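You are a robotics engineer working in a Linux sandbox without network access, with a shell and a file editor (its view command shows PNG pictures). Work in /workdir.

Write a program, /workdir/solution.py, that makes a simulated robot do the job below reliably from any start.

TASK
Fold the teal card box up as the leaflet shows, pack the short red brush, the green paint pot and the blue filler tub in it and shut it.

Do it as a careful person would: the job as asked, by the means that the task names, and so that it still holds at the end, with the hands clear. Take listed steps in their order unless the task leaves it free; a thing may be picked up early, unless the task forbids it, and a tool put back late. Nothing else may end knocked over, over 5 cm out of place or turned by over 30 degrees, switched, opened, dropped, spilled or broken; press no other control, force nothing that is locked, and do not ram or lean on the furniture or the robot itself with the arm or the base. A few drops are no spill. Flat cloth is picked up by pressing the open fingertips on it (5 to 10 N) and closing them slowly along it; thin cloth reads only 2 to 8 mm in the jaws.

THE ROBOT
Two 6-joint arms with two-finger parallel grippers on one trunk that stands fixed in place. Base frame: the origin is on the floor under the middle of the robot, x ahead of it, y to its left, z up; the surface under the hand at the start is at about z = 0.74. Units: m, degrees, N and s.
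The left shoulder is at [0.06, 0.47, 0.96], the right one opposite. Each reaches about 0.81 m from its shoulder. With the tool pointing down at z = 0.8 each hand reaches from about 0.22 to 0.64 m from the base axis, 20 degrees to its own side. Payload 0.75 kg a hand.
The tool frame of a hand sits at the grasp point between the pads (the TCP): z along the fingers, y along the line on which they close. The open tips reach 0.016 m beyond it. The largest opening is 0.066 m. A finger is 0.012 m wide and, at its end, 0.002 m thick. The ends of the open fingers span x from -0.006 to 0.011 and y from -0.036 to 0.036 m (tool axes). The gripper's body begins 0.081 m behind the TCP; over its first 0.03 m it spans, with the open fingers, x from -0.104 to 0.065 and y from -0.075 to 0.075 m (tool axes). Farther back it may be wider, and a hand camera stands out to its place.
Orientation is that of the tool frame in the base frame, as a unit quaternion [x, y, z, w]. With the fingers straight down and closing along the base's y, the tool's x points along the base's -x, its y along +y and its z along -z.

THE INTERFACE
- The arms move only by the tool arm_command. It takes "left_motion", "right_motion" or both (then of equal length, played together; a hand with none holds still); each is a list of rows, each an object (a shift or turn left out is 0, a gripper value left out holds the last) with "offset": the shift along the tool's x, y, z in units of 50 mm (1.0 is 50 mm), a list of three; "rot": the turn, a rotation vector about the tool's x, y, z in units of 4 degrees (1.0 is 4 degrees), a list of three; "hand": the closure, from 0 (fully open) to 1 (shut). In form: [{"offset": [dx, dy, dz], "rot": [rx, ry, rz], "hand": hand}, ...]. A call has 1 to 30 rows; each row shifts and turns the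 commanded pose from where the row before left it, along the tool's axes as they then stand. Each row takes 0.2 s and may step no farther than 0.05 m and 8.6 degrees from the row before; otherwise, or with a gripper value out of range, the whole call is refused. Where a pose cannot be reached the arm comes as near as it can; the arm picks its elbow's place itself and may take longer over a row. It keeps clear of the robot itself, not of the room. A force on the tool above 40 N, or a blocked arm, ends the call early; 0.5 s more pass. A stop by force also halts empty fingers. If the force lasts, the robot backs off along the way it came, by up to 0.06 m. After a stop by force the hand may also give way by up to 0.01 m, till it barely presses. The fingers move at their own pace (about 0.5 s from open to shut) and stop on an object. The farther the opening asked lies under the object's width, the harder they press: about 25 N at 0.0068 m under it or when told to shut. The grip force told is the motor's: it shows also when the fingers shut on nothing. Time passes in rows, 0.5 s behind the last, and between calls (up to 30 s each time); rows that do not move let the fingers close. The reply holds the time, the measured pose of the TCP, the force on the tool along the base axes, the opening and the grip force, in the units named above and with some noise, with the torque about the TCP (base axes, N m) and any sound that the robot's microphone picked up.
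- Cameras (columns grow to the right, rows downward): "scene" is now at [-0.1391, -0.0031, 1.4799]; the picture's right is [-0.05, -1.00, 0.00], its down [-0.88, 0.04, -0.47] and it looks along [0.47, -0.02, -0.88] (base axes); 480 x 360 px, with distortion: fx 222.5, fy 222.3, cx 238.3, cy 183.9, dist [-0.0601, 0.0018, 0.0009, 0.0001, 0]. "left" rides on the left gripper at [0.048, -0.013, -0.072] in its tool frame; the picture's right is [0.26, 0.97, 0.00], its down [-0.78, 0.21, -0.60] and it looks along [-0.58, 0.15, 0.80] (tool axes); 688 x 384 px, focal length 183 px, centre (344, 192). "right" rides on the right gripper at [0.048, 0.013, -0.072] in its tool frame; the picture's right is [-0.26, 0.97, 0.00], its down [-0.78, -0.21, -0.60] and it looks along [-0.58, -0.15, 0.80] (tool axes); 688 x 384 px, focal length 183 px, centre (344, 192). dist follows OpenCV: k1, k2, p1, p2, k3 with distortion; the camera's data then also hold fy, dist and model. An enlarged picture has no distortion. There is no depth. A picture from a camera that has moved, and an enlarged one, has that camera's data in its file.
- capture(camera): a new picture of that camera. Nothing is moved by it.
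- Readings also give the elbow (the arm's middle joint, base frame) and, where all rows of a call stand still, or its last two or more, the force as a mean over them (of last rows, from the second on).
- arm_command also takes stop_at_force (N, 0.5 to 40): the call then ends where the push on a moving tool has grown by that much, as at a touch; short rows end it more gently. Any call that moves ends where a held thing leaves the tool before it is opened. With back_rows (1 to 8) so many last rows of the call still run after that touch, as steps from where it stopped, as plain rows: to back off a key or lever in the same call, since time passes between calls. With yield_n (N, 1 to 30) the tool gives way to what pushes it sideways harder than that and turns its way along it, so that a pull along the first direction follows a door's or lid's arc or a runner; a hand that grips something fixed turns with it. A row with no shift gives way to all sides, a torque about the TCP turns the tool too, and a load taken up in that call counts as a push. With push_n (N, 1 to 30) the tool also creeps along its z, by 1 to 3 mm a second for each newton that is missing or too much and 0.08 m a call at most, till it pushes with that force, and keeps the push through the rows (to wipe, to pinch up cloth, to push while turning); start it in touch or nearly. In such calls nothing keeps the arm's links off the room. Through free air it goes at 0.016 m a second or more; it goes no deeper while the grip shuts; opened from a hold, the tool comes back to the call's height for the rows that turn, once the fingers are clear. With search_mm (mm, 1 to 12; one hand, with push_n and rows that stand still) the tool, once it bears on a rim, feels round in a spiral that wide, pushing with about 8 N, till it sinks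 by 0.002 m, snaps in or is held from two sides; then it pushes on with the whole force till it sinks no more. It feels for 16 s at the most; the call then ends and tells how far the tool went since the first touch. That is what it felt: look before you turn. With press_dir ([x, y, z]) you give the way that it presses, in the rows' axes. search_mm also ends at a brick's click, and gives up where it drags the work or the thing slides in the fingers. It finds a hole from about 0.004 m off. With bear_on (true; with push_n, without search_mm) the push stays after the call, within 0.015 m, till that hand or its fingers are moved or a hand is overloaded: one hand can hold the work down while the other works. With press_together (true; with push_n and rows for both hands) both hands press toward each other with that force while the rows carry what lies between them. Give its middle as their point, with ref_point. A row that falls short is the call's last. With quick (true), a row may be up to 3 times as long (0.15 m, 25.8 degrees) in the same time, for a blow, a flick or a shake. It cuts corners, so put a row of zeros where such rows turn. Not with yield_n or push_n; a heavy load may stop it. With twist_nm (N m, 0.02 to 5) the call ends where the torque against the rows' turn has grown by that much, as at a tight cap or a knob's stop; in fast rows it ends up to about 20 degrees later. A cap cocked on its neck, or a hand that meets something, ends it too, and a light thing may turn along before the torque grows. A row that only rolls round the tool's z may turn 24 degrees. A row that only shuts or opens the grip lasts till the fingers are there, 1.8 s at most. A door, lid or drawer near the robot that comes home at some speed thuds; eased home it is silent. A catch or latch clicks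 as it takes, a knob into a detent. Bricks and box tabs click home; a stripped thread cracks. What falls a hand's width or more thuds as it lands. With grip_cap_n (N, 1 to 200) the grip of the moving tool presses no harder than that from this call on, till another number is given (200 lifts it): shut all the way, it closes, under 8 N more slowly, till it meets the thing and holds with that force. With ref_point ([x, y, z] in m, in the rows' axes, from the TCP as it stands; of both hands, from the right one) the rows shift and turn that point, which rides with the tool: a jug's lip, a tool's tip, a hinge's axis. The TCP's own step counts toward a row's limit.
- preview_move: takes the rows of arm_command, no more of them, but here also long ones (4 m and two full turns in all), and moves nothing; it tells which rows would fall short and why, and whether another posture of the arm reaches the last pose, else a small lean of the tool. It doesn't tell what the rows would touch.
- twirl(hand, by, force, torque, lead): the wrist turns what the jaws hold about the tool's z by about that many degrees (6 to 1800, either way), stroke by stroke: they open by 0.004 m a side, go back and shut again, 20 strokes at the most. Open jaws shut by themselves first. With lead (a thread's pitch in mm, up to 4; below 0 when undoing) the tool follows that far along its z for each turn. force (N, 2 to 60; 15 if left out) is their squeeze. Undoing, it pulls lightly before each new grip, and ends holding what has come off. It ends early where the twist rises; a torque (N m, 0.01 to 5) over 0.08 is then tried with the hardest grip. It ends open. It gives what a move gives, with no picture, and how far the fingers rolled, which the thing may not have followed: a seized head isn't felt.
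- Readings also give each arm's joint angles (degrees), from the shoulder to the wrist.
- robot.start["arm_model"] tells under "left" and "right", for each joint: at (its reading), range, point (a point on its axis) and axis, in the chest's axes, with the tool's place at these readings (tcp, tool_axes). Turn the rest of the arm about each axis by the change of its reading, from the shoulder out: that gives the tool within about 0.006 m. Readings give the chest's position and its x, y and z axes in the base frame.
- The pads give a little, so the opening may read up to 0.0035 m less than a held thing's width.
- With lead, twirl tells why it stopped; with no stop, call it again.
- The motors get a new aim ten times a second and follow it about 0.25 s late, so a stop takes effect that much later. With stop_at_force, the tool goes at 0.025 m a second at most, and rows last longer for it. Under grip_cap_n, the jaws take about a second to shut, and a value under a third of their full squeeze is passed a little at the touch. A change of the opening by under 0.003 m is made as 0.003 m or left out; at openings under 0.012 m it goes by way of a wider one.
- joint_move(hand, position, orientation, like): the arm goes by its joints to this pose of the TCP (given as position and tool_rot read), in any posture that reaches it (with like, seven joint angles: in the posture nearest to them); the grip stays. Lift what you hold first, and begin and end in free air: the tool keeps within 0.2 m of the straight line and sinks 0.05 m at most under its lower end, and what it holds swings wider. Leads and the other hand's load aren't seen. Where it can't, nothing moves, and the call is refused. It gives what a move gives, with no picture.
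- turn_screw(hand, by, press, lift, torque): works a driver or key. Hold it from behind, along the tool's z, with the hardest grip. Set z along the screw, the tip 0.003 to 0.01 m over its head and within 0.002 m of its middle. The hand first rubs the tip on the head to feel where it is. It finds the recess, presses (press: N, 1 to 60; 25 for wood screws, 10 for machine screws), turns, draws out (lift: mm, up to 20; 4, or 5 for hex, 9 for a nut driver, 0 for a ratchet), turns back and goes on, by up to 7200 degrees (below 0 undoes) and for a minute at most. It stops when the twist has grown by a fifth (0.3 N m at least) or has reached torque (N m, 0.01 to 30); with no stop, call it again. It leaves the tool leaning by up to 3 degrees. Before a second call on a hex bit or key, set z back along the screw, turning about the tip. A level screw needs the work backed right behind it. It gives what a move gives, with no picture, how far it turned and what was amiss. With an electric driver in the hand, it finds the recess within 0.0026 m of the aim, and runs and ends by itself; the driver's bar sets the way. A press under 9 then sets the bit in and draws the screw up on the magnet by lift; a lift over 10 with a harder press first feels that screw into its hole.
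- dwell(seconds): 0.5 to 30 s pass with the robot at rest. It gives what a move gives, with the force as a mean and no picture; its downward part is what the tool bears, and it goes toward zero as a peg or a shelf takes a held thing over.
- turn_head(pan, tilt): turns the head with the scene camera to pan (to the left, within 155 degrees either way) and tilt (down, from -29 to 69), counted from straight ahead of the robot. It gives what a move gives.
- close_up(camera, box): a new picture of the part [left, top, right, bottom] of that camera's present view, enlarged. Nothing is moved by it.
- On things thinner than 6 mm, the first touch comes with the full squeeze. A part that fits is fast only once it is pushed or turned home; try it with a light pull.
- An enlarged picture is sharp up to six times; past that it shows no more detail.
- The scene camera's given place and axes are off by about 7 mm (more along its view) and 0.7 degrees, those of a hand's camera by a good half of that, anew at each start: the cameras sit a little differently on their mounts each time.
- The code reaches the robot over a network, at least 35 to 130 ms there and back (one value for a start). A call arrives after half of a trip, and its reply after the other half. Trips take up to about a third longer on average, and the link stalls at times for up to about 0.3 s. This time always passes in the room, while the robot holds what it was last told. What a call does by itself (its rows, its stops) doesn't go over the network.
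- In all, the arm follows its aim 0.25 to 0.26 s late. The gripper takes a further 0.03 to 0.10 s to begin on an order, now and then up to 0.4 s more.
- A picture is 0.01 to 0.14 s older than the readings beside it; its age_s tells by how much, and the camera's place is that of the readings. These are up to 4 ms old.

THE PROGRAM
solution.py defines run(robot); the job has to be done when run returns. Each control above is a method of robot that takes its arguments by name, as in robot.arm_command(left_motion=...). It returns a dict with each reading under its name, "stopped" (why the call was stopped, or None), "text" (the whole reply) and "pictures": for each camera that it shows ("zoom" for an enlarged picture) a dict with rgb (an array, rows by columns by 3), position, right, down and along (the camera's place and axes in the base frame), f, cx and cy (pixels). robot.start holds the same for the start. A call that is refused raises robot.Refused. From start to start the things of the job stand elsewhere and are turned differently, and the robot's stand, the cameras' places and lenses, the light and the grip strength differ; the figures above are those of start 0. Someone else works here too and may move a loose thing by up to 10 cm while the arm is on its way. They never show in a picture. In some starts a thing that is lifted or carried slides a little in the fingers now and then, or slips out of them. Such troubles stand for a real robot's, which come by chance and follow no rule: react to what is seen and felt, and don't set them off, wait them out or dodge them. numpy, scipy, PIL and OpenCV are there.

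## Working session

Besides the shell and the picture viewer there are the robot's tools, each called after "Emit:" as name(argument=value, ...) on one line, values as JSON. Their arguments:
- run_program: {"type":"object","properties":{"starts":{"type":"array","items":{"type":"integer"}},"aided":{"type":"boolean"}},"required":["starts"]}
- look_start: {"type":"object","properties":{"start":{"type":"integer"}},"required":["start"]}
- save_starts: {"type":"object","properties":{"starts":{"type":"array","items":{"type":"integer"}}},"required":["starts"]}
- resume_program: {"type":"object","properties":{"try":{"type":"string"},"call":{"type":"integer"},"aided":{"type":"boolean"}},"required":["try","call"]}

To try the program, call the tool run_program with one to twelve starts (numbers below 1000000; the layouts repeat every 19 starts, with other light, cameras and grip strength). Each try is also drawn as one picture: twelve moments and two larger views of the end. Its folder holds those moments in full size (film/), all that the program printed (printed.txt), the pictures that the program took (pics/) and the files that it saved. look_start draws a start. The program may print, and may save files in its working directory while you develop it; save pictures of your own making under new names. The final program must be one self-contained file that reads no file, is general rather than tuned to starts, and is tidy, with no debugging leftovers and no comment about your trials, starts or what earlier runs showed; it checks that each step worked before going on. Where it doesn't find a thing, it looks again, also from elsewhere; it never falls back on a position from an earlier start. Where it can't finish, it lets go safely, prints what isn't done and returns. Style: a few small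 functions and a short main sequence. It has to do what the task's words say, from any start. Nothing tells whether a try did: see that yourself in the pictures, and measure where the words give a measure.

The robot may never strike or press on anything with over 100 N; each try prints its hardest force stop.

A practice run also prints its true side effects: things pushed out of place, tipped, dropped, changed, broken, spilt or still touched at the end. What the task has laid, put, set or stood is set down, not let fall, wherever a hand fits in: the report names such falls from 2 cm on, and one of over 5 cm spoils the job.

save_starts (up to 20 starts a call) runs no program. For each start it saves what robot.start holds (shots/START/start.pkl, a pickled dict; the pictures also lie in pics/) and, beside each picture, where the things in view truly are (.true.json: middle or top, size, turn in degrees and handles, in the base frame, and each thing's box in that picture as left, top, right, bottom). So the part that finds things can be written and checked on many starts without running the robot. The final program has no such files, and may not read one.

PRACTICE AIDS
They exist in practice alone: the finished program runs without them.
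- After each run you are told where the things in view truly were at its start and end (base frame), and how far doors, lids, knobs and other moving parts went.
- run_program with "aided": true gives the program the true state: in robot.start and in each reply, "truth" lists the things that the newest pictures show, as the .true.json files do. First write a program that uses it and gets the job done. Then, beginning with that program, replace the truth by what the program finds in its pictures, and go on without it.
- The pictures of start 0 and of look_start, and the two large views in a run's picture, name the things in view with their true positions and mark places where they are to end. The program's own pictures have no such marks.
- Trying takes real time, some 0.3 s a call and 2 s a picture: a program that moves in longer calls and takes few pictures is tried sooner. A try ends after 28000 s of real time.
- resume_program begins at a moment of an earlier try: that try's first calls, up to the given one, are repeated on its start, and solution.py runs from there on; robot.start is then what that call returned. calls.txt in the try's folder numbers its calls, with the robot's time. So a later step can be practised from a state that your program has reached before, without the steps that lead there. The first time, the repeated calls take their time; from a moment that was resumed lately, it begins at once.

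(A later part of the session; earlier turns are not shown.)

```bash
cd /workdir && cat src/f_ops.py
```

```text
# ---------------------------------------------------------------- hand movements

class Fork:
    """Poses of an open hand astride a crease, given by one fingertip in the crease's frame."""

    def __init__(self, box, name, camera, along=0, tilt=0, finger=1):
        self.box, self.name, self.camera, self.along, self.tilt, self.finger = box, name, camera, along, tilt, finger
        self.swing = self.sink = 0
        self.outer = np.sign(self.frame[:3, 1] @ camera)

    @property
    def frame(self):
        return self.box.crease(self.name) @ pose((0, self.along, -self.sink))

    def at(self, x, z, lean, gap, fx=0, fz=0):
        tip = np.array([0, self.finger * self.outer * gap / 2, 0])
        floor = (2 + (gap + 2) * (self.finger < 0)) * sin(lean) + 5 * abs(sin(self.tilt)) - 0.4
        R = turn(Z, -self.outer * self.swing) @ turn(Y, lean) @ turn(X, -self.outer * self.tilt)
        hand = pose((x, 0, max(z, floor)), R) @ aim(0, -Z, self.outer * X)
        return Step(self.frame @ hand @ pose(-tip), gap, self.frame[:3, :3] @ (fx, 0, fz), tip)

    def on_edge(self, length, angle, lean, gap, inward=0, along=0, overlap=0):
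        """The fingertip at the edge of a panel bent by an angle, or past the edge by an overlap."""
        R = turn(-Y, angle)
        x, _, z = R @ (length, 0, -CARD / 2) - turn(-Y, max(angle, 90 - lean)) @ X * overlap
        fx, _, fz = R @ (-inward, 0, along)
        return self.at(x, z, lean, gap, fx, fz)

    def tip_of(self, arm):
        return apply(inv(self.frame) @ arm.T, (0, self.finger * self.outer * arm.gap / 2, 0))[::2]

    def angle_of(self, arm):
        return heading(self.tip_of(arm)) + np.degrees(CARD / 2 / np.linalg.norm(self.tip_of(arm)))


class Holder:
    """A hand that keeps the box on the table."""

    def __init__(self, arm, T, force):
        self.arm, self.T, self.force = arm, T, force

    def step(self, share=1):
        return Step(self.T, None, -share * self.force * Z)

    def against(self, arm, steps):
        """Hold against the other hand's sideways push while it takes its steps."""
        def counter(step):
            push = -0.6 * step.force * [1, 1, 0]
            lever = (apply(step.T, step.at) - self.T[:3, 3]) * [1, 1, 0]
            return Step(self.T, None, push - self.force * Z, twist=np.cross(lever, push))
        play({arm: steps, self.arm: [counter(step) for step in steps]})


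class Hands(Workplace):
    """The movements that the job is made of."""

    def hover(self, arm, T, gap):
        """Come over a pose given in the box's frame, and see that the box hasn't been moved meanwhile."""
        before = self.box.T
        arm.travel(before @ raised(T, 62 - T[2, 3]), gap)
        self.look()
        if distance(before, self.box.T) > 15:
            raise Trouble('the box has been moved')
        return self.box.T @ T

    def pin(self, arm, u, v, tilt, force=20, gap=58, swing=0):
        """Press the box down with two fingertips, feeling for the height at which they meet it."""
        hand = aim((0, 0, CARD + 5 * sin(tilt)), (0, -arm.side * sin(tilt), -cos(tilt)), arm.side * X)
        T = self.hover(arm, pose((u, v, 0), turn(Z, swing)) @ hand, gap)
        holder, above = Holder(arm, raised(T, 3), force), raised(T, 15)
        arm.follow([Step(P) for P in line(arm.goal, above, 15) + line(above, holder.T, 5)]
                   + [holder.step(share) for share in np.linspace(0, 1, 5)])
        for _ in range(4):
            miss = arm.T[2, 3] - holder.T[2, 3] - 1
            if abs(miss) > 1:
                holder.T = raised(holder.T, miss)
                arm.follow([holder.step()] * 2)
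        print('pin height', holder.T[2, 3] - T[2, 3])  #dev
        self.rep('pinned', arm, '-')  #dev
        return holder

    def haul(self, holders, to):
        """Drag the flat blank along by the fingertips that pin it; returns how far it has lagged behind any of them."""
        paths = {}
        for holder in holders:
            poses = [P @ inv(self.box.T) @ holder.T for P in line(self.box.T, to, 10, 2)]
            pull = 0.45 * holder.force * unit(poses[-1][:3, 3] - holder.T[:3, 3])
            holder.T = poses[-1]
            paths[holder.arm] = [Step(T, None, pull - holder.force * Z) for T in poses + poses[-1:] * 2] + [holder.step()] * 2
        play(paths)
        self.box.T = to
        self.look()
        self.rep('hauled', holders[-1].arm, '-')  #dev
        return max(distance(holder.T, self.box.T @ inv(to) @ holder.T) for holder in holders)

    def fetch(self, to):
        """Drag the blank to a station: the right hand brings it near, and it takes both to turn it."""
        yaw, holders, lag = heading(self.box.T[:3, 0]), [], 0
        if abs(self.box.T[1, 3] - to[1, 3]) > 25 or not self.box.is_at(to, 90, 4):
            spots = (np.clip(10 - 1.2 * yaw, 10, 50), -185), (50, -150), (55, -110)
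            spot = max(spots, key=lambda spot: min(apply(self.box.T, (*spot, 0))[0], 285))
            holders.append(self.pin(self.R, *spot, 0, 12, 50, -yaw))
            askew = max(0, -yaw - 8)
            nearer = on_table(max(to[0, 3] + askew, 322 + 3 * askew), to[1, 3], yaw)
            if distance(self.box.T, nearer) > 25 and self.haul(holders, nearer) > 50:
                return
        u = np.clip(470 - apply(self.box.T, 109 * Y)[0], -45, 0)
        spot = (u, 109, 25, 15) if holders else (0, 10, 33, 14)
        holders.append(self.pin(self.L, *spot, 50, -heading(self.box.T[:3, 0])))
        for _ in range(3):
            if lag < 35 and not self.box.is_at(to, 5, 2 if len(holders) > 1 else 5):
                lag += self.haul(holders, to)

    def grip_wall(self, arm, name, camera, inset=0, radius=26, along=0, tilt=0):
        x, _, z = turn(-Y, self.box.angle[name]) @ (radius, 0, inset)
        T = self.hover(arm, inv(self.box.T) @ Fork(self.box, name, camera, along, tilt).at(x, z, 0, 0).T, 30)
        arm.follow([Step(P) for P in line(arm.goal, T, 10)] + [Step(T, 0)] * 3)
        self.rep('gripped', arm, name)  #dev
        if arm.gap < 1 or arm.gap > 14:
            raise Trouble(f'the {name} is not between the fingers')
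        return Holder(arm, T, 8)

    def grip_front(self):
        return self.grip_wall(self.L, 'front wall', -X, 3.3, 20)

    def slide(self, grip, to):
        """Move the box by the wall that is gripped."""
        T = to @ inv(self.box.T) @ grip.T
        grip.arm.follow([grip.step(0)] + [Step(P) for P in line(grip.T, T, 12, 3)] + [Step(T)] * 2)
        grip.T, self.box.T = T, to

    def pry(self, holder, arm, fork, push):
        """Hook a fingertip under a flat panel: one of its corners is pushed against the edge and rocked up, carrying
        the edge along, while the other stays on the table and is then swung into the gap."""
        length, tilt, steps = extent(fork.name), fork.tilt, []
        fork.sink = 7 * (apply(fork.frame, length * X)[0] < self.near - 8)
        for x, z, rocked, swing, inward, down in keyed(
                (9, 22, 0.1, 12, 0, 0), (5, 9, 4, 0.1, 12, 0, 0), (1, 9, 0, 0.1, 12, 0, 1), (2, 9, 0, 0.1, 12, 0, 5),
                (5, 2, 0, 0.1, 12, 7, 5), (4, 2, 0, 0.1, 12, push, 4), (7, 1, 0, 1, 12, push, 4), (1, 1, 0, 1, 12, push, 4),
                (5, -1, 0, 1, -1, push, 3)):
            fork.tilt, fork.swing = rocked * tilt, swing * np.sign(tilt)
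            steps.append(fork.at(length + x, z, 9, 62, -inward, -down))
        arm.travel(Fork(self.box, fork.name, fork.camera, fork.along).at(length + 9, 30, 0, 62).T, 62)
        holder.against(arm, steps)
        self.rep('pried', arm, fork.name)  #dev

    def break_in(self, holder, arm, fork, push):
        """Pry a flat panel up and lift it until its crease keeps a bend that a fingertip can get well under."""
        def lifting(angle, share=1, reach=0):
            inward, along = push - angle / 12, min(angle / 18, 1) * 270 / length
            return fork.on_edge(length + reach, angle, 9, 62, share * inward, share * along, 1)
        self.pry(holder, arm, fork, push)
        length, top = extent(fork.name), 20
        holder.against(arm, [lifting(angle) for angle in (7, 10, 13, 16, 19, 20, 20)])
        self.rep(f'up {fork.angle_of(arm):.0f} {fork.tip_of(arm)}', arm, fork.name)  #dev
        for wanted, most in (22, 11), (20, 6):
            lacking = min(wanted - np.degrees((fork.tip_of(arm)[1] - 0.2) / length), most)
            if fork.tip_of(arm)[0] > length / 2 and lacking > 0:
                holder.against(arm, [lifting(*key) for key in keyed((top,), (4, top + lacking), (3, top + lacking))])
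                top += lacking
                self.rep(f'more {top:.0f} {fork.tip_of(arm)}', arm, fork.name)  #dev
        self.rep(f'held {fork.angle_of(arm):.0f} {fork.tip_of(arm)}', arm, fork.name)  #dev
        past_crease = fork.tip_of(arm)[0] < 2
        holder.against(arm, [lifting(top, *key) for key in keyed((0.5, 0), (2, 0, 2), (2, 0, 14))])
        if past_crease:
            raise Trouble('the fingertip has slipped off the edge')
        self.box.angle[fork.name] = 8
        self.glance()
        self.rep('off', arm, fork.name)  #dev

    def sweep(self, holder, arm, fork, top, overlap, lean, hold):
        """Get a fingertip under a panel's edge, fold the panel over, and hold it there while the crease sets."""
        def behind(angle, along):
            return fork.on_edge(length, angle, lean, 24, 0, along, overlap)
        length = extent(fork.name)
        arm.go(fork.at(length + 8, 6, 8, 60).T, gap=60, step=8)
        holder.against(arm, [fork.at(x, 0, 8, 60, -inward, -down) for x, inward, down in
                             keyed((length + 8, 0, 1), (2, length + 7, 0, 3), (4, length - 3, 9, 2))])
        self.rep('under', arm, fork.name)  #dev
        self.box.angle[fork.name] = 50
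        holder.against(arm, [fork.on_edge(length, *key) for key in keyed(
            (12, 8, 60, 11, 3, 6), (4, 30, 8, 60, 7, 4, overlap), (4, 55, 10, 50, 2, 4, overlap),
            (5, 85, 14, 36, 0, 4.5, overlap), (10, top - 4, lean, 24, 0, 6, overlap))])
        self.box.angle[fork.name] = aimed = top - 4
        self.glance()
        self.rep(f'top {fork.angle_of(arm):.0f}/{top:.0f}', arm, fork.name)  #dev
        for _ in range(3):
            if abs(top - fork.angle_of(arm)) > 2:
                aimed += np.clip(top - fork.angle_of(arm), -8, 12)
                holder.against(arm, [behind(aimed, 6)] * 2)
                self.rep(f'top {fork.angle_of(arm):.0f}', arm, fork.name)  #dev
        self.robot.dwell(seconds=hold)
        holder.against(arm, [behind(*key) for key in keyed((top, 5), (7, 0.55 * top, 0))])
        arm.go(raised(fork.on_edge(length, 0.55 * top, 8, 24).T, 30))
        self.box.angle.update({**dict.fromkeys(family(fork.name), -18), fork.name: 0.665 * (top - 11)})

    def fold_ear(self, arm, name, radius, top=143):
        """Push an ear round its upright crease with one fingertip, low down so that its wall stays upright."""
        fork = Fork(self.box, PANELS[name][0], arm.side * Y, tilt=15)
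        hinge = self.box.crease(name)[:3, 3] * [1, 1, 0] + (TABLE + 11) * Z
        inward, forward = -fork.frame[:3, 0], self.box.crease(name)[:3, 0]
        hand = fork.at(0, 0, 4, 0).T[:3, :3]
        finger = np.array([(a * (5 + 0.3 * s), b * fork.outer * (2 + 0.38 * s), -s)
                           for a in (1, -1) for b in (0, 1) for s in (0, 28)]) @ hand.T

        def behind(angle, gap, clear, force):
            along, normal = forward * cos(angle) + inward * sin(angle), inward * cos(angle) - forward * sin(angle)
            tip = hinge + min(radius, radius + 0.47 * angle) * along - normal * ((finger @ normal).max() + CARD / 2 + clear)
            at = fork.outer * gap / 2 * Y
            return Step(pose(tip, hand) @ pose(-at), gap, force * normal, at)
        arm.travel(behind(-55, 62, 2, 0).T, 62)
        arm.follow([behind(*key) for key in keyed((-55, 62, 2, 0), (5, -10, 62, 0, 0.5), (6, 40, 44, 0, 1.2),
                                                  (6, 90, 30, 0, 1), (7, top, 24, 0, 1.5))])
        self.rep('top', arm, name, PANELS[name][0])  #dev
        self.robot.dwell(seconds=7)
        arm.follow([behind(*key) for key in keyed((top, 24, 0, 1), (7, 75, 24, 3, 0))])
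        arm.go(raised(arm.goal, 45))
        self.box.angle[name] = 0.665 * (top - 11)

    def slip_under(self, grip, arm, fork, length, depth, tipping):
        """Tip the box by the wall that is gripped, and put a fingertip under the edge that rises."""
        level, steps = self.box.T, [fork.at(x, 3, 40, 62) for x in np.linspace(length + 14, length - depth, 6)]
        arm.travel(steps[0].T, 62)
        self.slide(grip, level @ tipping)
        self.rep('tipped', grip.arm, fork.name)  #dev
        arm.follow(steps)
        self.slide(grip, level)
        self.rep('under', arm, fork.name)  #dev

    def stand_up(self, holder, arm, fork, length, overlap, hold, top, rest):
        """Raise a wall by the far edge of the panels that hang on it, pushing lightly so that they stay straight."""
        rows, lift = int(length / 25) + 2, 250 / length
        holder.against(arm, [fork.on_edge(length, angle, lean, 62, *more) for angle, lean, *more in keyed(
            (700 / length, 40, 1, 0.5 * lift, overlap), (rows, 25, 40, 0.7 * lift, lift, overlap),
            (rows, 50, 40, 0, 0.7 * lift, overlap), (rows + 3, top, 25, 0, lift, 24))])
        self.rep('stand', arm, fork.name)  #dev
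        self.robot.dwell(seconds=hold)
        holder.against(arm, [fork.on_edge(length, angle, 25, 62, 0, *more) for angle, *more in
                             keyed((top, lift, 24), (rows, rest, 0, 10), (3, rest, 0, -12), (2, rest + 4, 0, -25))])
        self.box.angle[fork.name] = 42

    def roll_over(self, holder, arm, fork):
        """Stand the front wall up and roll its inner wall over the ears, one finger leading and one backing the wall."""
        def rolled(wall, top, bend, radius, lean, gap, force):
            R = turn(-Y, wall + bend)
            hinge = turn(-Y, wall) @ (45.3 * X + turn(-Y, top) @ X * 6.7)
            (x, _, z), (fx, _, fz) = hinge + R @ (radius, 0, -CARD / 2 - 2 * max(sin(wall + bend), 0)), R @ Z * force
            return fork.at(x, z, lean, max(gap, (2 - x) / cos(lean)), min(fx, 0), fz)
        wall = self.box.angle['front wall']
        if self.box.angle['inner wall'] > 20:
            keys = (wall, 40, 90, 36, 40, 62, 0), (9, 90, 70, 100, 30, 20, 42, 3)
            arm.travel(rolled(*keys[0]).T, 62, height=110)
        else:
            keys = ((wall - 4, 0, 0, 40, 20, 30, 0), (4, wall + 13, 0, 0, 36, 20, 40, 0.5), (7, 90, 0, 0, 36, 20, 60, 3),
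                    (7, 90, 30, 45, 34, 20, 51, 6), (6, 90, 55, 80, 24, 20, 44, 8))
            arm.travel(fork.at(97 * cos(wall) + 16, 97 * sin(wall) - 9, 20, 30).T, 30, height=120)
        self.box.angle.update({'wall top': 80, 'inner wall': 100})
        holder.against(arm, [rolled(*key) for key in keyed(
            *keys, (5, 90, 90, 100, 12, 20, 20, 14), (8, 90, 95, 105, 12, 20, 20, 14), (6, 90, 95, 115, 33, 16, 20, 6),
            (4, 90, 95, 135, 35, 6, 20, 5), (4, 90, 95, 150, 38, 0, 20, 5))])
        self.rep(f'rolled {fork.tip_of(arm)}', arm, *FRONT)  #dev

    def click_home(self, holder, arm, fork):
        """Squeeze the inner wall against the front wall, and rock it downward until its tabs click into their slots."""
        def closing(x, z, lean, down, opening=1):
            step = fork.at(x, z, lean, (1.6 - x) * cos(lean) - (47 - z) * sin(min(lean, 0)), 0, -down)
            step.gap *= opening
            return step
        arm.clicks = 0
        keys = keyed((-27, 11, 0, 3), (3, -22, 8, -5, 2), (3, -15, 6, -6, 1), (3, -7, 6, 2, 2))
        holder.against(arm, [closing(*key) for key in keys] + [closing(-7, 6, 2, 2, 0)] * 4)
        self.rep(f'squeezed {fork.tip_of(arm)} {arm.grip}', arm, *FRONT)  #dev
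        for lean, down in (-10, 12), (-14, 14), (-18, 16), (-18, 20):
            if not arm.clicks:
                arm.follow([closing(-7, 6, *key, 0) for key in keyed((4, 4), (3, 2, down), (8, lean, down), (4, 0, 8))])
                self.rep(f'rocked {lean}', arm, *FRONT)  #dev
        gap = 30 if arm.clicks else 66
        arm.follow([fork.at(-3 - opening / 2, z, 0, opening) for z, opening in keyed((9, 9), (4, 12, gap), (5, 90, gap))])
        self.rep('out', arm, *FRONT)  #dev
        self.box.angle['front wall'] = 90 if arm.clicks else 50

    def astride(self, arm, wall, lid, reach, u, down=0, squeeze=0):
        """One fingertip on the lid, u from its middle, and the other lower down beside the wing on that side."""
        out, tilt = -arm.side, (-4 if arm.side > 0 else np.interp(wall + lid, (90, 155), (50, 38)))
        top = self.box.T @ pose((0, -86.5, CARD / 2), turn(X, 180 - wall)) @ pose(45 * Y, turn(X, -lid))
        slant, lean = turn(X, wall + lid + tilt - 180), turn(Y, out * 22)
        R = lean @ slant if arm.side > 0 else slant @ lean
        hand = pose((out * u, reach, CARD / 2 + 5 * abs(slant[1, 2])), R) @ aim(0, -Z, X) @ pose(out * 33 * Y)
        return Step(top @ hand, 66, top[:3, :3] @ (-out * squeeze, 0, -down), out * 33 * Y * np.sign(squeeze - 0.1))

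    def press_lid(self, arms, *keys):
        """Take hands astride the lid through keys of its angle, their u, their push and their squeeze."""
        play({arm: [self.astride(arm, 90, lid, 100, *more) for lid, *more in keyed(*keys)] for arm in arms})
        self.box.angle.update({'back wall': 90, 'lid': keyed(*keys)[-1][0]})
        self.rep(f'lid {keys[-1]}', arms[-1], *LID)  #dev

    def swing_lid(self, holder):
        """Stand the back wall up by the lid, and bring the lid forward until its wings are just over the sides."""
        R, wall, lid = self.R, self.box.angle['back wall'] - 12, min(self.box.angle['lid'], 34)
        steps = [self.astride(R, *key) for key in keyed(
            (wall, lid, 190, 52, 0), (3, wall, lid, 150, 52, 0), (5, max(60, wall), lid, 145, 52, 0.5),
            (6, 90, lid, 130, 52, 1.5), (7, 90, 34, 100, 52, 2.5))]
        R.travel(steps[0].T, 66, height=150)
        holder.against(R, steps)
        holder.arm.withdraw()
        self.box.angle.update({'back wall': 90, 'lid': 35})
        self.rep('swung', R, *LID)  #dev

    def tuck_wings(self):
        """Squeeze the wings together with both hands, and lower the lid until they are between the sides."""
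        L, R = self.L, self.R
        L.go(pose((0, 90, 20)) @ L.goal)
        self.glance()
        ready = self.astride(L, 90, 31, 100, 54).T
        L.travel(pose((0, 160, 60)) @ ready, 66, height=200)
        L.go(pose((0, -5, 60)) @ ready, ready)
        self.press_lid((L, R), (34, 53, 1, 0), (2, 35, 44, 1, 0), (8, 38, 18, 1, 11), (1, 38, 18, 1, 11))
        span = (apply(R.T, 33 * Y) - apply(L.T, -33 * Y)) @ self.box.T[:3, 0]
        print('span', span)  #dev
        if span > 163:
            raise Trouble('the wings have not gone in')
        self.press_lid((L, R), (38, 18, 1, 11), (6, 62, 18, 2, 9), (1, 62, 18, 2, 9), (4, 64, 36, 2, 0))
        L.go(pose((-10, 0, 70)) @ L.goal, pose((-10, 160, 90)) @ L.goal)
        self.box.angle.update({'far wing': 88, 'near wing': 88})
        pic = self.glance(40)
        for wing in 'far wing', 'near wing':
            measure(pic, self.box, wing, range(0, 76, 5), 400)
            if self.box.angle[wing] < 80:
                raise Trouble(f'the {wing} is outside')

    def tuck_flap(self):
        """Push the flap back with the left fingertips while the right hand presses the lid home."""
        def prongs(v, z, push=0):
            return Step(self.box.T @ aim((0, v, z), (0, -sin(40), -cos(40)), -X), 50, -push * self.box.T[:3, 1])
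        L, R = self.L, self.R
        L.travel(prongs(135, 62).T, 50, height=110)
        self.press_lid([R], (self.box.angle['lid'], 36, 2), (3, 73, 36, 3))
        self.glance(30)
        L.follow([prongs(*key) for key in keyed((125, 60, 0), (3, 92, 59, 0), (4, 78.5, 59, 1.5))])
        self.rep('prongs', L, *LID)  #dev
        self.snap('prongs', (0, 50, 50), 40)  #dev
        self.press_lid([R], (73, 36, 3), (4, 80, 36, 4))
        L.follow([prongs(*key) for key in keyed((78.5, 59), (2, 92, 63), (3, 140, 75))])
        self.press_lid([R], (80, 36, 4), (4, 90, 36, 4))
        self.robot.dwell(seconds=8)
        self.press_lid([R], (90, 36, 4), (3, 90, 38, 0), (4, 82, 42, 0))
        R.go(pose((-30, -50, 60)) @ R.goal)
        self.box.angle.update({'lid': 91, 'flap': 90})

    def grasp(self, thing, farthest):
        """A thing's pose, turned as the left hand best takes it, and how far that hand leans to keep its wrist near."""
        walls = apply(self.box.T, rim(PANELS['base'][3])[:, :3])[:, :2]
        near = [(other.spine(other.T), other.width / 2) for other in self.things if other is not thing] + [(walls, 5)]

        def cost(choice):
            T, nod = choice
            room = min(np.linalg.norm(thing.low_parts(T, nod) - points, axis=-1).min() - radius for points, radius in near)
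            return 5 * self.L.overreach(T @ thing.hold(nod)) - min(room, 22) + abs(heading(T[:3, 0])) / 20 + nod / 3
        yaws = [(heading(thing.T[:3, 0]) + 110) % 180 - 110] if thing.long else range(-100, 61, 20)
        nods = np.interp(max(thing.T[0, 3], farthest), (380, 480), (0, 20)), 28, 38, 45
        return min([(on_table(*thing.T[:2, 3], yaw), nod) for yaw in yaws for nod in nods], key=cost)

    def reach_for(self, thing, farthest):
        """Bring the open left hand over a thing, following it if it has been moved."""
        confirmed = False
        for _ in range(6):
            T, nod = self.grasp(thing, farthest)
            self.L.travel(raised(T @ pose(-1.5 * nod * thing.long * X) @ thing.hold(nod), 55), 66)
            seen = thing.find(self.L.picture(), T[:2, 3], 170)
            print('hand sees', thing.name, None if seen is None else difference(thing.T, seen)[[0, 1, 5]], 'yaw', heading(T[:3, 0]), 'nod', nod)  #dev
            if seen is not None:
                swung, thing.T = (heading(seen[:3, 0]) - heading(T[:3, 0]) + 90) % 180 - 90, seen
                if distance(T, seen) < 15 and abs(swung * thing.long) < 15:
                    return pose(seen[:3, 3], turn(Z, swung * thing.long) @ T[:3, :3]), nod
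            elif confirmed:
                return T, nod
            else:
                self.clear_hands()
                self.find(thing)
                confirmed = distance(T, thing.T) < 8
        raise Trouble(f'the {thing.name} does not stay put')

    def get_at(self, thing, farthest):
        """Reach for a thing; one at the very end of the hand's reach is first set down nearer."""
        for _ in range(3):
            T, nod = self.reach_for(thing, farthest)
            if nod < 30:
                return T, nod
            thing.T = T @ pose(-90 * X, turn(Z, 25))
            self.carry(thing, T, nod, thing.T)
        raise Trouble(f'the {thing.name} is too far away')

    def put_down(self, thing, level):
        """Lower the left hand until what it holds is borne, which is early if that has slid in the fingers, and let go."""
        L, spot = self.L, raised(self.L.goal, level - self.L.goal[2, 3])
        with suppress(Trouble):
            for height, step in (22, 15), (14, 8), (7, 7), (0, 3):
                if L.gap > 3 and L.T[2, 3] < L.goal[2, 3] + 4.5:
                    L.go(raised(spot, height), step=step)
        thing.set_down = thing.fills(L.gap)
        self.rep('down', L, '-')  #dev
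        L.follow([Step(L.goal, thing.width + 14)] * 3 + [Step(raised(L.goal, h)) for h in (5, 15, 35, 55)])

    def carry(self, thing, T, nod, to):
        """Pick a thing up, take it along just over what is in between, and set it down; back where it was if the box
        that it is to go into is no longer under it."""
        L, start, end, box = self.L, T @ thing.hold(nod), to @ thing.hold(nod), self.box.T
        into_box = to[2, 3] > TABLE + 1
        height = 62 if into_box else 44
        L.go(raised(start, 45), start, gap=thing.opening, step=12)
        try:
            L.follow([Step(start, 0)] * 4)
            self.rep('grip', L, '-')  #dev
            if thing.fills(L.gap):
                L.go(raised(start, height), raised(end, height), step=20)
            if thing.fills(L.gap) and into_box:
                self.look()
                print('carried', self.robot.truth.get(ITEM[thing.name], {}).get('centre'), L.T[:3, 3], L.goal[:3, 3], difference(box, self.box.T)[[0, 1, 5]])  #dev
                over_box = abs(apply(inv(self.box.T), L.T[:3, 3])[:2]).max() < 80
                end = self.box.T @ inv(box) @ end if over_box else start
                L.go(raised(end, height), step=20)
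        finally:
            self.put_down(thing, end[2, 3])


FRONT = ('front wall', 'wall top', 'inner wall', 'far front ear', 'near front ear', 'far side', 'near side')  #dev
LID = ('back wall', 'lid', 'flap', 'far wing', 'near wing')  #dev
```

```bash
cd /workdir && cat src/g_job.py
```

```text
# ---------------------------------------------------------------- the job

# Where the box stands for a step: the least x, the least distance from the table's near edge, y and yaw.
STATIONS = {'far side': (322, 85, -70, -5), 'near side': (397, 148, -70, -5), 'front': (355, 90, -25, -5),
            'back': (357, 90, 10, 0), 'far wing': (330, 85, 85, 0), 'near wing': (384, 135, 95, 0),
            'flap': (335, 85, 95, 0), 'packing': (345, 88, 10, 0), 'lid': (335, 72, -42, -14)}

# How a panel is folded up from the table: the left hand's pin, the side of the right hand's camera, that hand's place
# along the crease, its tilts for prying and for folding, the sweep, the angle to rest at, and the least that will do.
FOLDS = {'far side': ((-15, -5, 33), -Y, -58, (24, 17), (12, 20, 10), 88, 82),
         'near side': ((25, 55, 33), -Y, -2, (20, 9), (12, 20, 10), 88, 82),
         'far wing': ((0, -200, 34), -Y, -48, (22, 17), (10, 14, 4), 62, 45),
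         'near wing': ((10, -198, 33), -Y, 48, (18, 8), (10, 14, 4), 62, 45),
         'flap': ((13, -178, 30), -X, 0, (-20, 0), (10, 20, 10), 86, 72)}

# Postures over the blank in which the hands' cameras are used: u, v, height, lean, nod and yaw.
VIEWS = [(0, 30, 70, 25, 10, 0), (0, 50, 90, 20, 10, -70), (0, 30, 60, 0, 0, 0), (40, 30, 90, 20, 0, 70),
         (0, 20, 90, 10, -20, 0)]


class Job(Hands):
    def station(self, name):
        """Where a step is done; a near panel that is to be lifted ends either well on the table or well past its edge."""
        least, margin, y, yaw = STATIONS[name]
        overhangs = margin > 100 and least < self.near + margin - 32
        return on_table(least if overhangs else max(least, self.near + margin), y, yaw)

    def bring(self, name):
        """Move the box to a station, by a wall if it has one."""
        to = self.station(name)
        for reach, swing in (12, 4), (16, 6), (20, 7), (25, 8), (25, 8):
            self.look()
            if self.box.is_at(to, reach, swing) and self.box.T[0, 3] > to[0, 3] - 0.6 * reach:
                return
            if self.box.angle['front wall'] > 80:
                self.slide(self.grip_front(), to)
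            elif self.box.angle['near side'] > 80:
                self.slide(self.grip_wall(self.R, 'near side', -Y), to)
            else:
                self.fetch(to)
            self.clear_hands()
        raise Trouble('the box has not come along')

    def in_the_way(self, thing, T, margin=0):
        """Whether a thing stands where the box comes to be, or the hand that works at its front."""
        (x, y), radius = thing.spine(T).T, thing.width / 2 + margin
        in_lane = abs(x - self.station('front')[0, 3] - 12) < 30 + radius
        return (y - radius < 196 + 1.3 * thing.height * in_lane).any()

    def parking(self, thing, slot, nod):
        """The free place out of the way that is nearest to a slot; a tight one if there is no other."""
        def free(T, room):
            spine, radius, others = thing.spine(T), thing.width / 2, [other for other in self.things if other is not thing]
            gaps = [(spine[:, None] - other.spine(other.T)) / (np.array([18, 31]) + radius + other.width / 2)
                    for other in others]
            gaps += [(spine - other.low_parts(other.T)) / (radius + 18) for other in others if other.long]
            return (spine[0, 0] - radius > self.near + 12 and T[1, 3] + radius < self.left - 12
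                    and min(np.linalg.norm(gap, axis=-1).min() for gap in gaps) > room and not self.in_the_way(thing, T, 6))
        places = [on_table(x, y) for x in np.arange(max(274, 258 + 1.5 * nod), self.near + 300, 6) for y in range(200, 440, 6)]
        places.sort(key=lambda T: (T[0, 3] > self.near + 260, distance(T, slot)))
        for room, T in product((1, 0.9, 0.8), places):
            if free(T, room):
                return T
        raise Trouble(f'there is no room for the {thing.name}')

    def park(self, thing):
        def act():
            slot = on_table(max(374, self.near + 142) + 2.8 * thing.place[0], min(self.left - 40, 265))
            T, nod = self.get_at(thing, slot[0, 3])
            self.carry(thing, T, nod, self.parking(thing, slot, nod))

        def done():
            self.find(*self.things)
            return not self.in_the_way(thing, thing.T)
        self.ensure(f'putting the {thing.name} aside', act, done)

    def prepare(self, station):
        """Put aside what is in the way, last what the hand has to lean far for, and bring the box to a station."""
        def urgency(thing):
            return self.grasp(thing, 0)[1] < 30, max(thing.T[1, 3], 150), -thing.place[0]
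        self.find(*self.things)
        for _ in range(6):
            blocking = [thing for thing in self.things if self.in_the_way(thing, thing.T)]
            if blocking:
                self.park(max(blocking, key=urgency))
        self.bring(station)

    def get_ready(self):
        def again():
            self.prepare('far side')
            self.calibrate(VIEWS[1:] + VIEWS[:1], 6)
        self.get_bearings()
        self.ensure('locating the hands', lambda: self.calibrate(VIEWS, 2), lambda: self.L.views and self.R.views)
        self.ensure('laying the blank ready', again, lambda: min(len(self.L.views), len(self.R.views)) >= 4)

    def fold(self, name):
        """Fold a panel up from the table."""
        pin, camera, along, (prying, folding), sweep, wanted, least = FOLDS[name]
        top, pushes = wanted / 0.665 + 11, cycle((13, 14, 16))

        def act():
            nonlocal top
            self.prepare(name)
            holder, bent, fork = self.pin(self.L, *pin), self.box.angle[name], Fork(self.box, name, camera, along, folding)
            if bent < 30:
                self.break_in(holder, self.R, Fork(self.box, name, camera, along, prying), next(pushes))
            else:
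                self.R.travel(fork.at(extent(name) + 8, 25, 0, 60).T, 60)
            if bent > wanted - 25:
                top = min(top + (wanted - bent) / 0.665, 162)
            self.sweep(holder, self.R, fork, top, *sweep)

        def done():
            if self.inspect(*family(name)) < 45 or 'wing' in name:
                self.R.travel(Fork(self.box, name, camera, 0, 10).at(45, 70, 0, 66).T, 66)
                measure(self.R.picture(), self.box, name, range(0, 94, 3), 0)
                self.measured([name])  #dev
                self.clear_hands()
            return self.box.angle[name] >= least
        self.ensure(f'folding the {name} up', act, done, 9)

    def fold_ears(self, end):
        ears = [f'{where} {end} ear' for where in (FAR, NEAR)]

        def unfolded():
            return [ear for ear in ears if self.box.angle[ear] < 72]

        def act():
            self.prepare(end)
            if end == 'front':
                self.pin(self.R, 0, -66, 28, 20, 40)
            else:
                self.L.follow([self.grip_front().step()])
            for ear in unfolded():
                self.glance()
                self.fold_ear(*((self.L, ear, 46) if end == 'front' else (self.R, ear, 40)))

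        def done():
            self.inspect(*ears)
            return not unfolded()
        self.ensure(f'folding the {end} ears in', act, done)

    def fold_front(self):
        def lift():
            self.prepare('front')
            fork = Fork(self.box, 'front wall', -X)
            self.L.travel(fork.at(111, 40, 40, 62).T, 62)
            self.slip_under(self.grip_wall(self.R, 'near side', -Y), self.L, fork, 97, 8, about((100, 0, 0), Y, 9))
            self.R.withdraw()
            self.stand_up(self.pin(self.R, 0, -66, 28, 20, 40), self.L, fork, 97, 12, 3, 90, 38)

        def roll():
            self.prepare('front')
            holder, fork = self.pin(self.R, 0, -66, 28, 20, 40), Fork(self.box, 'front wall', -X, finger=-1)
            self.roll_over(holder, self.L, fork)
            self.click_home(holder, self.L, fork)
        self.ensure('raising the front wall', lift, lambda: self.inspect('front wall') >= 25)
        self.ensure('rolling the front wall over the ears', roll, lambda: self.inspect('front wall') >= 82)

    def raise_back(self):
        def act():
            self.prepare('packing')
            grip, fork = self.grip_front(), Fork(self.box, 'back wall', -X)
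            self.slip_under(grip, self.R, fork, 210, 14, about((0, 88, 0), -X, 5.3))
            self.stand_up(grip, self.R, fork, 210, 18, 8, 98, 55)
        self.ensure('raising the back wall', act, lambda: self.inspect_lid() >= 30)

    def pack(self, thing):
        def place():
            return self.box.T @ pose((*thing.place, CARD))

        def act():
            self.bring('packing')
            self.find(*self.things)
            self.carry(thing, *self.get_at(thing, 0), place())

        def done():
            self.look()
            self.find(thing)
            return thing.set_down and distance(thing.T, place()) < 14
        thing.set_down = False
        self.ensure(f'packing the {thing.name}', act, done)

    def shut(self):
        def act():
            if self.box.angle['lid'] < 45:
                grip = self.grip_wall(self.L, 'far side', -Y, 0, 30, 46, -30)
                self.slide(grip, self.station('lid'))
                self.glance(30)
                self.swing_lid(grip)
                self.tuck_wings()
            else:
                self.R.travel(self.astride(self.R, 90, self.box.angle['lid'] - 10, 100, 36).T, 66, height=150)
            self.tuck_flap()

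        def done():
            self.robot.dwell(seconds=10)
            return self.inspect_lid() >= 176
        self.ensure('shutting the lid', act, done, 3)


def work(job):
    job.get_ready()
    job.fold('far side')
    job.fold('near side')
    job.fold_ears('front')
    job.fold_front()
    job.fold_ears('back')
    for name in 'far wing', 'near wing', 'flap':
        job.fold(name)
    job.raise_back()
    for thing in job.things:
        job.pack(thing)
    job.shut()


def run(robot):
    job = Job(robot)
    try:
        work(job)
    except (Trouble, robot.Refused) as trouble:
        with suppress(Trouble, robot.Refused):
            job.clear_hands()
        print(f'Not done: {trouble}, and all that comes after it.')
    else:
        print('The box is folded, packed and shut.')
```

```bash
cd /workdir && cat src/d_arm.py && cat src/e_look.py
```

```text
# ---------------------------------------------------------------- arms

TIP = pose((2.5, 0, 16))
DOWN = aim((0, 0, 0), -Z, Y)
JOINTS = [0, 1, 3, 4, 5, 6]
STIFFNESS = np.array([1.35, 4.7, 3.5, 0.55, 2.1, 0.4])


class Step:
    """A pose of the fingertips, the opening, the force exerted at a point of the hand, and a twist (N mm)."""

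    def __init__(self, T, gap=None, force=(0, 0, 0), at=(0, 0, 0), twist=(0, 0, 0)):
        self.T, self.gap = T, gap
        self.force, self.at, self.twist = np.array([force, at, twist], float)


class Arm:
    """An arm with a model of its soft joints and of how far their readings are off."""

    def __init__(self, robot, name):
        self.robot, self.name, self.side = robot, name, 1 if name == 'left' else -1
        model, chest = robot.start['arm_model'][name], np.array(robot.start['chest position'])
        self.at, self.range = np.array(model['at'])[JOINTS], np.array(model['range'])[JOINTS]
        self.points, self.axes = (np.array(model['point'])[JOINTS] + chest) * 1000, unit(np.array(model['axis'])[JOINTS])
        self.home = pose((model['tcp'] + chest) * 1000, orthonormal(np.array(model['tool_axes']).T)) @ TIP
        self.error, self.lead, self.views, self.clicks = np.zeros(12), np.zeros(6), [], 0
        self.read(robot.start)
        self.aimed = self.q
        self.lose_command()
        self.mount, self.mount_found, self.gains = inv(self.told) @ Picture(robot.start['pictures'][name]).T, False, 1

    def chain(self, q):
        T, points, axes = np.eye(4), [], []
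        for point, axis, angle in zip(self.points, self.axes, q - self.at):
            points.append(apply(T, point))
            axes.append(T[:3, :3] @ axis)
            T = T @ about(point, axis, angle)
        return T @ self.home, np.array(points), np.array(axes)

    def solve(self, T, q):
        for _ in range(40):
            F, points, axes = self.chain(q)
            e = difference(F, T) * [1, 1, 1, 3, 3, 3]
            if np.linalg.norm(e) < 0.02:
                break
            J = np.vstack([np.cross(axes, F[:3, 3] - points).T * np.pi / 180, 3 * axes.T])
            step = np.linalg.solve(J.T @ J + 1e-3 * np.eye(6), J.T @ e)
            q = np.clip(q + step / max(1, abs(step).max() / 20), *self.range.T)
        return q, np.linalg.norm(e)

    def base(self, error):
        return about(np.array([350.0, 0, TABLE]), np.r_[error[9:11], 0], 1) @ pose(error[6:9])

    def true_pose(self, q, error=None):
        error = self.error if error is None else error
        return self.base(error) @ self.chain(q + error[:6])[0]

    def joints_for(self, T, q):
        q, miss = self.solve(inv(self.base(self.error)) @ T, q + self.error[:6])
        if miss > 1:
            raise Trouble(f'the {self.name} hand cannot reach {T[:3, 3].round()}')
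        return q - self.error[:6]

    def posture(self, T):
        """Joints for a pose, with the elbow up and the wrist bent down."""
        swing = -self.side * heading(T[:3, 3] - 216 * T[:3, 2] - self.points[0])
        roll = (swing + self.side * (heading(T[:3, 1]) - 90) + 180) % 360 - 180
        return self.joints_for(T, np.array([swing, 15, 85, 0, 75, roll]))

    def overreach(self, T):
        """How much farther from the shoulder than is good a pose puts the wrist."""
        return max(0, np.linalg.norm(T[:3, 3] - 216 * T[:3, 2] - self.points[1]) - 580)

    def read(self, reply):
        def get(key):
            return np.array(reply[f'{self.name}_{key}'])
        self.told = pose(get('position') * 1000, Rotation.from_quat(get('tool_rot')).as_matrix()) @ TIP
        self.q = self.solve(self.told, get('joint angles')[JOINTS])[0]
        self.gap, self.grip = get('finger_gap') * 1000, get('grip_force')
        self.clicks += str(reply.get('heard')).count('click')

    def lose_command(self):
        """Estimate the commanded pose, which a stop leaves unknown."""
        self.command, self.drift = self.chain(self.q - 0.85 * self.slack(self.q)[0])[0], np.inf

    @property
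    def T(self):
        return self.true_pose(self.q)

    @property
    def goal(self):
        return self.true_pose(self.aimed)

    def slack(self, q):
        """How far each joint sags under the arm's weight, and how far it trails for friction."""
        F, p, axes = self.chain(q)
        hand = F[:3, 3] - 130 * F[:3, 2]

        def lever(j, point):
            return np.cross(point - p[j], -Z) @ axes[j] / 100
        shoulder = 0.8 * lever(1, (p[1] + p[2]) / 2) + 0.8 * lever(1, (p[2] + p[4]) / 2) + lever(1, hand)
        sag = np.array([0, 0.07 + 0.137 * shoulder, 0.4, 0.6 * lever(3, hand), 0.06 + 0.43 * lever(4, hand), 0])
        return sag, np.array([0.33, 0.2 + 0.06 * abs(shoulder), 0.48, 0.25, 0.2, 0.35])

    def command_for(self, step):
        """The pose to ask for, so that the soft joints come to the step's pose and exert its force."""
        q = self.joints_for(step.T, self.aimed)
        self.lead, self.aimed = np.clip(self.lead + (q - self.aimed) * 12, -1, 1), q
        sag, play = self.slack(q)
        F, points, axes = self.chain(q)
        torque = (np.cross(axes, apply(F, step.at) - points) @ step.force + axes @ step.twist) / 1000
        return self.chain(np.clip(q - sag + play * self.lead + torque / STIFFNESS, *self.range.T))[0]

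    def rows_to(self, command, gap, count):
        start, rows = self.command @ inv(TIP), []
        poses = [between(start, command @ inv(TIP), i / count) for i in range(count + 1)]
        for A, B in zip(poses, poses[1:]):
            shift = inv(A) @ B
            rows.append({'offset': list(shift[:3, 3] / 50), 'rot': list(rotvec(shift[:3, :3]) / 4)})
            if gap is not None:
                rows[-1]['hand'] = float(np.clip(1 - gap / 66, 0, 1))
        self.command, self.drift = command, self.drift + count
        return rows

    def follow(self, steps):
        play({self: steps})

    def go(self, *poses, gap=None, step=25):
        poses = [self.goal, *poses]
        self.follow([Step(T, gap) for A, B in zip(poses, poses[1:]) for T in line(A, B, step)])

    def route(self, T, gap=None, height=75):
        """Up to a height over the table, across by the joints, and down to the pose."""
        def lifted(P):
            return raised(P, max(0, TABLE + height - P[2, 3]))
        up, over = lifted(self.goal), lifted(T)
        start, end = self.joints_for(up, self.aimed), self.posture(over)
        count = int(max(abs(end - start).max() / 7, distance(up, over) / 35)) + 2
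        across = [lifted(self.true_pose(q)) for q in np.linspace(start, end, count)[1:]]
        return [Step(P) for P in line(self.goal, up, 20)] + [Step(P, gap) for P in across + line(over, T, 20)]

    def travel(self, T, gap=None, height=75):
        self.follow(self.route(T, gap, height))

    def way_out(self):
        """Stop pressing, open a little, and back out along the fingers."""
        return [Step(self.goal, max(self.gap, 30))] * 3 + [Step(self.goal @ pose(-h * Z)) for h in (4, 12, 25, 45)]

    def withdraw(self):
        self.follow(self.way_out())

    def jump(self, T):
        """Go to a pose by the joints, after which the commanded pose is known again."""
        q = self.posture(T)
        tcp = self.chain(q)[0] @ inv(TIP)
        self.read(self.robot.joint_move(hand=self.name, position=list(tcp[:3, 3] / 1000), like=list(np.insert(q, 2, 0)),
                                        orientation=list(Rotation.from_matrix(tcp[:3, :3]).as_quat())))
        self.aimed, self.command, self.drift = q, tcp @ TIP, 0

    def picture(self):
        pic = Picture(self.robot.capture(camera=self.name)['pictures'][self.name], self.gains)
        pic.T = self.T @ self.mount
        return pic

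    def find_mount(self):
        """Correct the hand camera's colours by the card, and its place by the corners of the fingertips seen against it."""
        data = self.robot.close_up(camera=self.name, box=[244, 110, 444, 222])['pictures']['zoom']
        self.gains = TEAL / np.median(data['rgb'][:, 280:400], (0, 1))
        pic = Picture(data, self.gains)
        teal, green = pic.teal, pic.rgb[..., 1]
        dark = (teal < 0.55 * np.median(teal[:, 280:400])) & (green < 0.85 * np.median(green[:, 280:400]))
        labels = cv2.connectedComponents(opened(dark, 3) & cv2.dilate(opened(dark, 13), np.ones((7, 7))))[1]
        corners, found = np.array([[x, y * self.gap / 2, 0] for y in (-1, 1) for x in (5, -5)]), []
        for sign in -1, 1:
            column, row = pic.pixel(np.array([0, sign * (self.gap / 2 + 2), -14]), self.mount).astype(int).clip(30)
            patch = labels[row - 30:row + 30, column - 30:column + 30]
            if not patch.any():
                return
            points = np.argwhere(labels == np.bincount(patch[patch > 0]).argmax())[:, ::-1]
            for across, down in ((1, -0.7), (1, 0.28)) if sign != self.side else ((0.5, -0.8), (1, -0.15)):
                reach = points @ unit([-sign * across, down])
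                found.append(points[reach > reach.max() - 0.7].mean(0))
                points = points[np.linalg.norm(points - found[-1], axis=1) < 90]
        fit = least_squares(lambda x: (pic.pixel(corners, pose(x) @ self.mount) - found).ravel(), np.zeros(3), loss='soft_l1')
        print(self.name, 'mount', fit.x.round(1), fit.fun.round(1))  #dev
        if abs(fit.fun).max() < 7 and np.linalg.norm(fit.x) < 30:
            self.mount, self.mount_found = pose(fit.x) @ self.mount, True

    def calibrate(self, blank):
        """Learn where the hand truly is from its camera's view of the flat blank."""
        pic = self.picture()
        fit = locate_camera(pic, pic.T, blank, (30, 20, 12, 8, 5, 3, 2, 2))
        if fit:
            spread = np.linalg.inv(fit[1]) * 6 + np.diag([0.4, 0.4, 0.4, 0.15, 0.15, 0.15]) ** 2
            self.views.append((self.q, fit[0], np.linalg.cholesky(np.linalg.inv(spread)).T))
            before = difference(self.T, fit[0] @ inv(self.mount))  #dev
            self.refit()
            print(self.name, 'view', fit[2], before.round(1), difference(self.T, fit[0] @ inv(self.mount)).round(1))  #dev
        else: print(self.name, 'view FAILED')  #dev

    def refit(self):
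        """Fit the joints' errors and the base's to the views, leaving out those that disagree with the rest."""
        prior = np.array([1.5, 1, 1, 2.5, 2.5, 2.5, 10, 10, 10, 0.5, 0.5, 1])

        def miss(error):
            out = [error / prior]
            for q, camera, weight in self.views:
                D = inv(self.true_pose(q, error) @ self.mount) @ camera
                out.append(weight @ np.r_[D[:3, 3], rotvec(D[:3, :3])])
            return np.concatenate(out)
        self.error = least_squares(miss, np.zeros(12), loss='soft_l1', f_scale=2).x
        gaps = [distance(self.true_pose(q) @ self.mount, camera) for q, camera, _ in self.views]
        if max(gaps, default=0) > 7:
            print('DROPPED view', gaps)  #dev
            del self.views[np.argmax(gaps)]
            self.refit()


def play(paths):
    """Take one arm or both through their steps, in time with each other."""
    arms, before, length = list(paths), [arm.aimed for arm in paths], max(map(len, paths.values()), default=0)
    try:
        todo = [[(arm.command_for(step), step.gap) for arm, step in zip(arms, steps)]
                for steps in zip(*(path + path[-1:] * (length - len(path)) for path in paths.values()))]
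    except Trouble:
        for arm, q in zip(arms, before):
            arm.aimed = q
        raise
    while todo:
        rows, done = [], []
        for i, targets in enumerate(todo):
            count = max(len(line(arm.command @ inv(TIP), T @ inv(TIP), 48, 8.4)) for arm, (T, _) in zip(arms, targets))
            if rows and len(rows) + count > 30:
                break
            rows += zip(*(arm.rows_to(T, gap, count) for arm, (T, gap) in zip(arms, targets)))
            done += [i + 1] * count
        reply = arms[0].robot.arm_command(**{f'{arm.name}_motion': list(part) for arm, part in zip(arms, zip(*rows))})
        short = max(map(float, re.findall(r'short by ([\d.]+) m', reply['text'])), default=0)
        stop = reply['stopped'] or 'out of reach' * (short > 0.02)
        for arm in arms:
            arm.read(reply)
            arm.drift += 1e5 * short
            if stop:
                arm.lose_command()
        if stop and 'left the tool' not in stop:
            for arm in arms:
                arm.aimed = arm.q
            raise Trouble(f'a move fell short: {stop}')
        todo = todo[done[int(stop.split()[3]) - 1] - 1 if stop else done[-1]:]

# ---------------------------------------------------------------- the workplace

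class Workplace:
    """The two arms, and what the cameras have shown of the table, the box and the things."""

    def __init__(self, robot):
        self.robot, self.L, self.R = robot, Arm(robot, 'left'), Arm(robot, 'right')
        self.box, self.things, self.correction = Box(on_table(400, -100)), things(), np.eye(4)
        self.gains, self.wide, self.near, self.left = white_balance(Picture(robot.start['pictures']['scene'])), None, None, None

    def clear_hands(self):
        rest = {arm: pose((300, arm.side * 420, TABLE + 190)) @ DOWN for arm in (self.L, self.R)}
        for _ in range(3):
            away = [arm for arm in rest if distance(arm.goal, rest[arm]) > 30]
            with suppress(Trouble):
                play({arm: arm.way_out() for arm in away if arm.goal[2, 3] < TABLE + 45 or self.box.angle['lid'] > 20})
            with suppress(Trouble):
                play({arm: arm.route(rest[arm], height=120) for arm in away})
        if self.L.drift + self.R.drift > 300:
            for arm in rest:
                arm.jump(rest[arm])

    def ensure(self, what, act, done, tries=5):
        """Do a step, take the hands away and check it; try again if it didn't come off."""
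        for _ in range(tries):
            try:
                act()
            except (Trouble, self.robot.Refused) as trouble:
                print(f'{what}: {trouble}')
            with suppress(Trouble, self.robot.Refused):
                self.clear_hands()
                if done():
                    return
        raise Trouble(what)

    def view(self, points, margin):
        """An enlarged picture of the part of the scene that holds the points."""
        p = self.wide.pixel(points)
        middle, half = (p.max(0) + p.min(0)) / 2, max((np.ptp(p, axis=0) + 2 * margin) / [8, 6]) * np.array([4, 3])
        corners = np.clip([middle - half, middle + half], 0, self.wide.teal.shape[::-1])
        reply = self.robot.close_up(camera='scene', box=[int(c) for c in corners.ravel()])
        return Picture(reply['pictures']['zoom'], self.gains, self.correction)

    def survey(self, swing):
        for pan, tilt in (0, 58), (-25, 58), (25, 58), (0, 42):
            self.robot.turn_head(pan=pan, tilt=tilt)
            self.wide = Picture(self.robot.capture(camera='scene')['pictures']['scene'], self.gains, self.correction)
            if locate_box(self.wide, self.box, 300, swing):
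                return
        raise Trouble('finding the box')

    def look(self):
        """See where the box is now; if it isn't near where it should be, look all over the table."""
        for attempt, margin in enumerate((12, 40, 12) * 2):
            if attempt == 3:
                self.survey(39)
            before, pic = self.box.T, self.view(np.vstack(self.box.outlines(self.wide.T[:3, 3])), margin)
            if locate_box(pic, self.box, 120, 30) and distance(before, self.box.T) < 40:
                self.seen(before)  #dev
                return pic
        raise Trouble('seeing the box')

    def glance(self, reach=20):
        """Correct the place of the box while a hand holds it, if enough of it shows."""
        before = self.box.T  #dev
        pic = self.view(np.vstack(self.box.outlines(self.wide.T[:3, 3])), 12)
        locate_box(pic, self.box, reach, reach // 4)
        self.seen(before)  #dev
        return pic

    def inspect(self, *names):
        """Find the box with the hands clear and measure some creases; returns the first one's angle."""
        pic = self.look()
        for name in names:
            measure(pic, self.box, name, np.arange(-51 if 'ear' in name.split() else 0, self.box.angle[name] + 40, 3))
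        locate_box(pic, self.box, 12, 3)
        for name in names:
            measure(pic, self.box, name, self.box.angle[name] + np.arange(-6, 7), 0)
        self.measured(names)  #dev
        return self.box.angle[names[0]]

    def inspect_lid(self):
        """Find the box however far its lid has sprung open; returns how far the lid has come round."""
        boxes = [self.box.with_lid(*angles) for angles in ((0, 0), (22, 0), (44, 0), (45, 18), (68, 40), (90, 62), (90, 91))]
        pic = self.view(np.vstack([P for box in boxes for P in box.outlines(self.wide.T[:3, 3])]), 15)
        fits = [(measure(pic, box, 'back wall', box.angle['back wall'] + np.arange(-12, 13, 4), 0), box)
                for box in boxes if locate_box(pic, box, 120, 30)]
        self.box = max(fits, key=lambda fit: fit[0], default=(0, self.box))[1]
        return self.inspect('lid', 'back wall', 'lid') + self.box.angle['back wall']

    def find(self, *wanted):
        """Look for things with the head's camera and, if need be, with the left hand's from several places."""
        pic = self.view([(self.near + x, y, TABLE) for x in (0, 400) for y in (-130, self.left)], 8)
        for thing in wanted:
            T = thing.find(pic, (self.near + 100, 170), 300)
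            for y in 300, 150, 0:
                if T is None:
                    self.L.travel(pose((self.near + 80, y, TABLE + 200)) @ DOWN, 66, height=200)
                    T = thing.find(self.L.picture(), (self.near + 100, 170), 300)
            self.clear_hands()
            if T is None:
                raise Trouble(f'finding the {thing.name}')
            thing.T = T
            self.found(thing)  #dev

    def get_bearings(self):
        """Find the box and the table's edges, and level the head's camera by the flat blank."""
        self.clear_hands()
        self.survey(180)
        pic = self.look()
        fit = locate_camera(pic, pic.T, self.box, (5, 3, 2, 2))
        if fit:
            self.correction = inv(pic.T) @ fit[0]
            self.wide.T = self.wide.T @ self.correction
        self.near, self.left = table_edges(self.wide)
        print('correction', difference(np.eye(4), self.correction), 'edges', self.near, self.left)  #dev

    def recentre(self):
        """Shift the frame of the head's camera onto the robot's, by what both arms make of the difference."""
        shift = pose((*-(self.L.error[6:8] + self.R.error[6:8]) / 2, 0))
        self.correction = self.correction @ inv(self.wide.T) @ shift @ self.wide.T
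        self.wide.T, self.box.T = shift @ self.wide.T, shift @ self.box.T
        self.near, self.left = self.near + shift[0, 3], self.left + shift[1, 3]
        self.gauge = self.gauge if self.gauge is None else self.gauge @ inv(shift)  #dev
        print('recentred', shift[:2, 3], 'edges', self.near, self.left, self.gauge is None or apply(self.gauge, (370, 0, 740)) - (370, 0, 740))  #dev
        for arm in self.L, self.R:
            arm.views = [(q, shift @ camera, weight) for q, camera, weight in arm.views]
            arm.refit()

    def calibrate(self, views, enough):
        """Hold each hand over the flat blank in several postures, until it has enough good views."""
        for arm in self.R, self.L:
            for u, v, z, lean, nod, yaw in views:
                T = pose(apply(self.box.T, (u, arm.side * v, z)), turn((-arm.side * lean, -nod, 0), 1) @ turn(Z, yaw)) @ DOWN
                while arm.overreach(T):
                    T = pose(10 * unit(arm.points[1] - T[:3, 3]) * [1, 1, 0]) @ T
                arm.travel(T, 66, height=90)
                self.look()
                if not arm.mount_found:
                    arm.find_mount()
                arm.calibrate(self.box)
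                if len(arm.views) >= enough and arm.mount_found:
                    break
            print(arm.name, 'error', arm.error)  #dev
            self.clear_hands()
        self.recentre()
```

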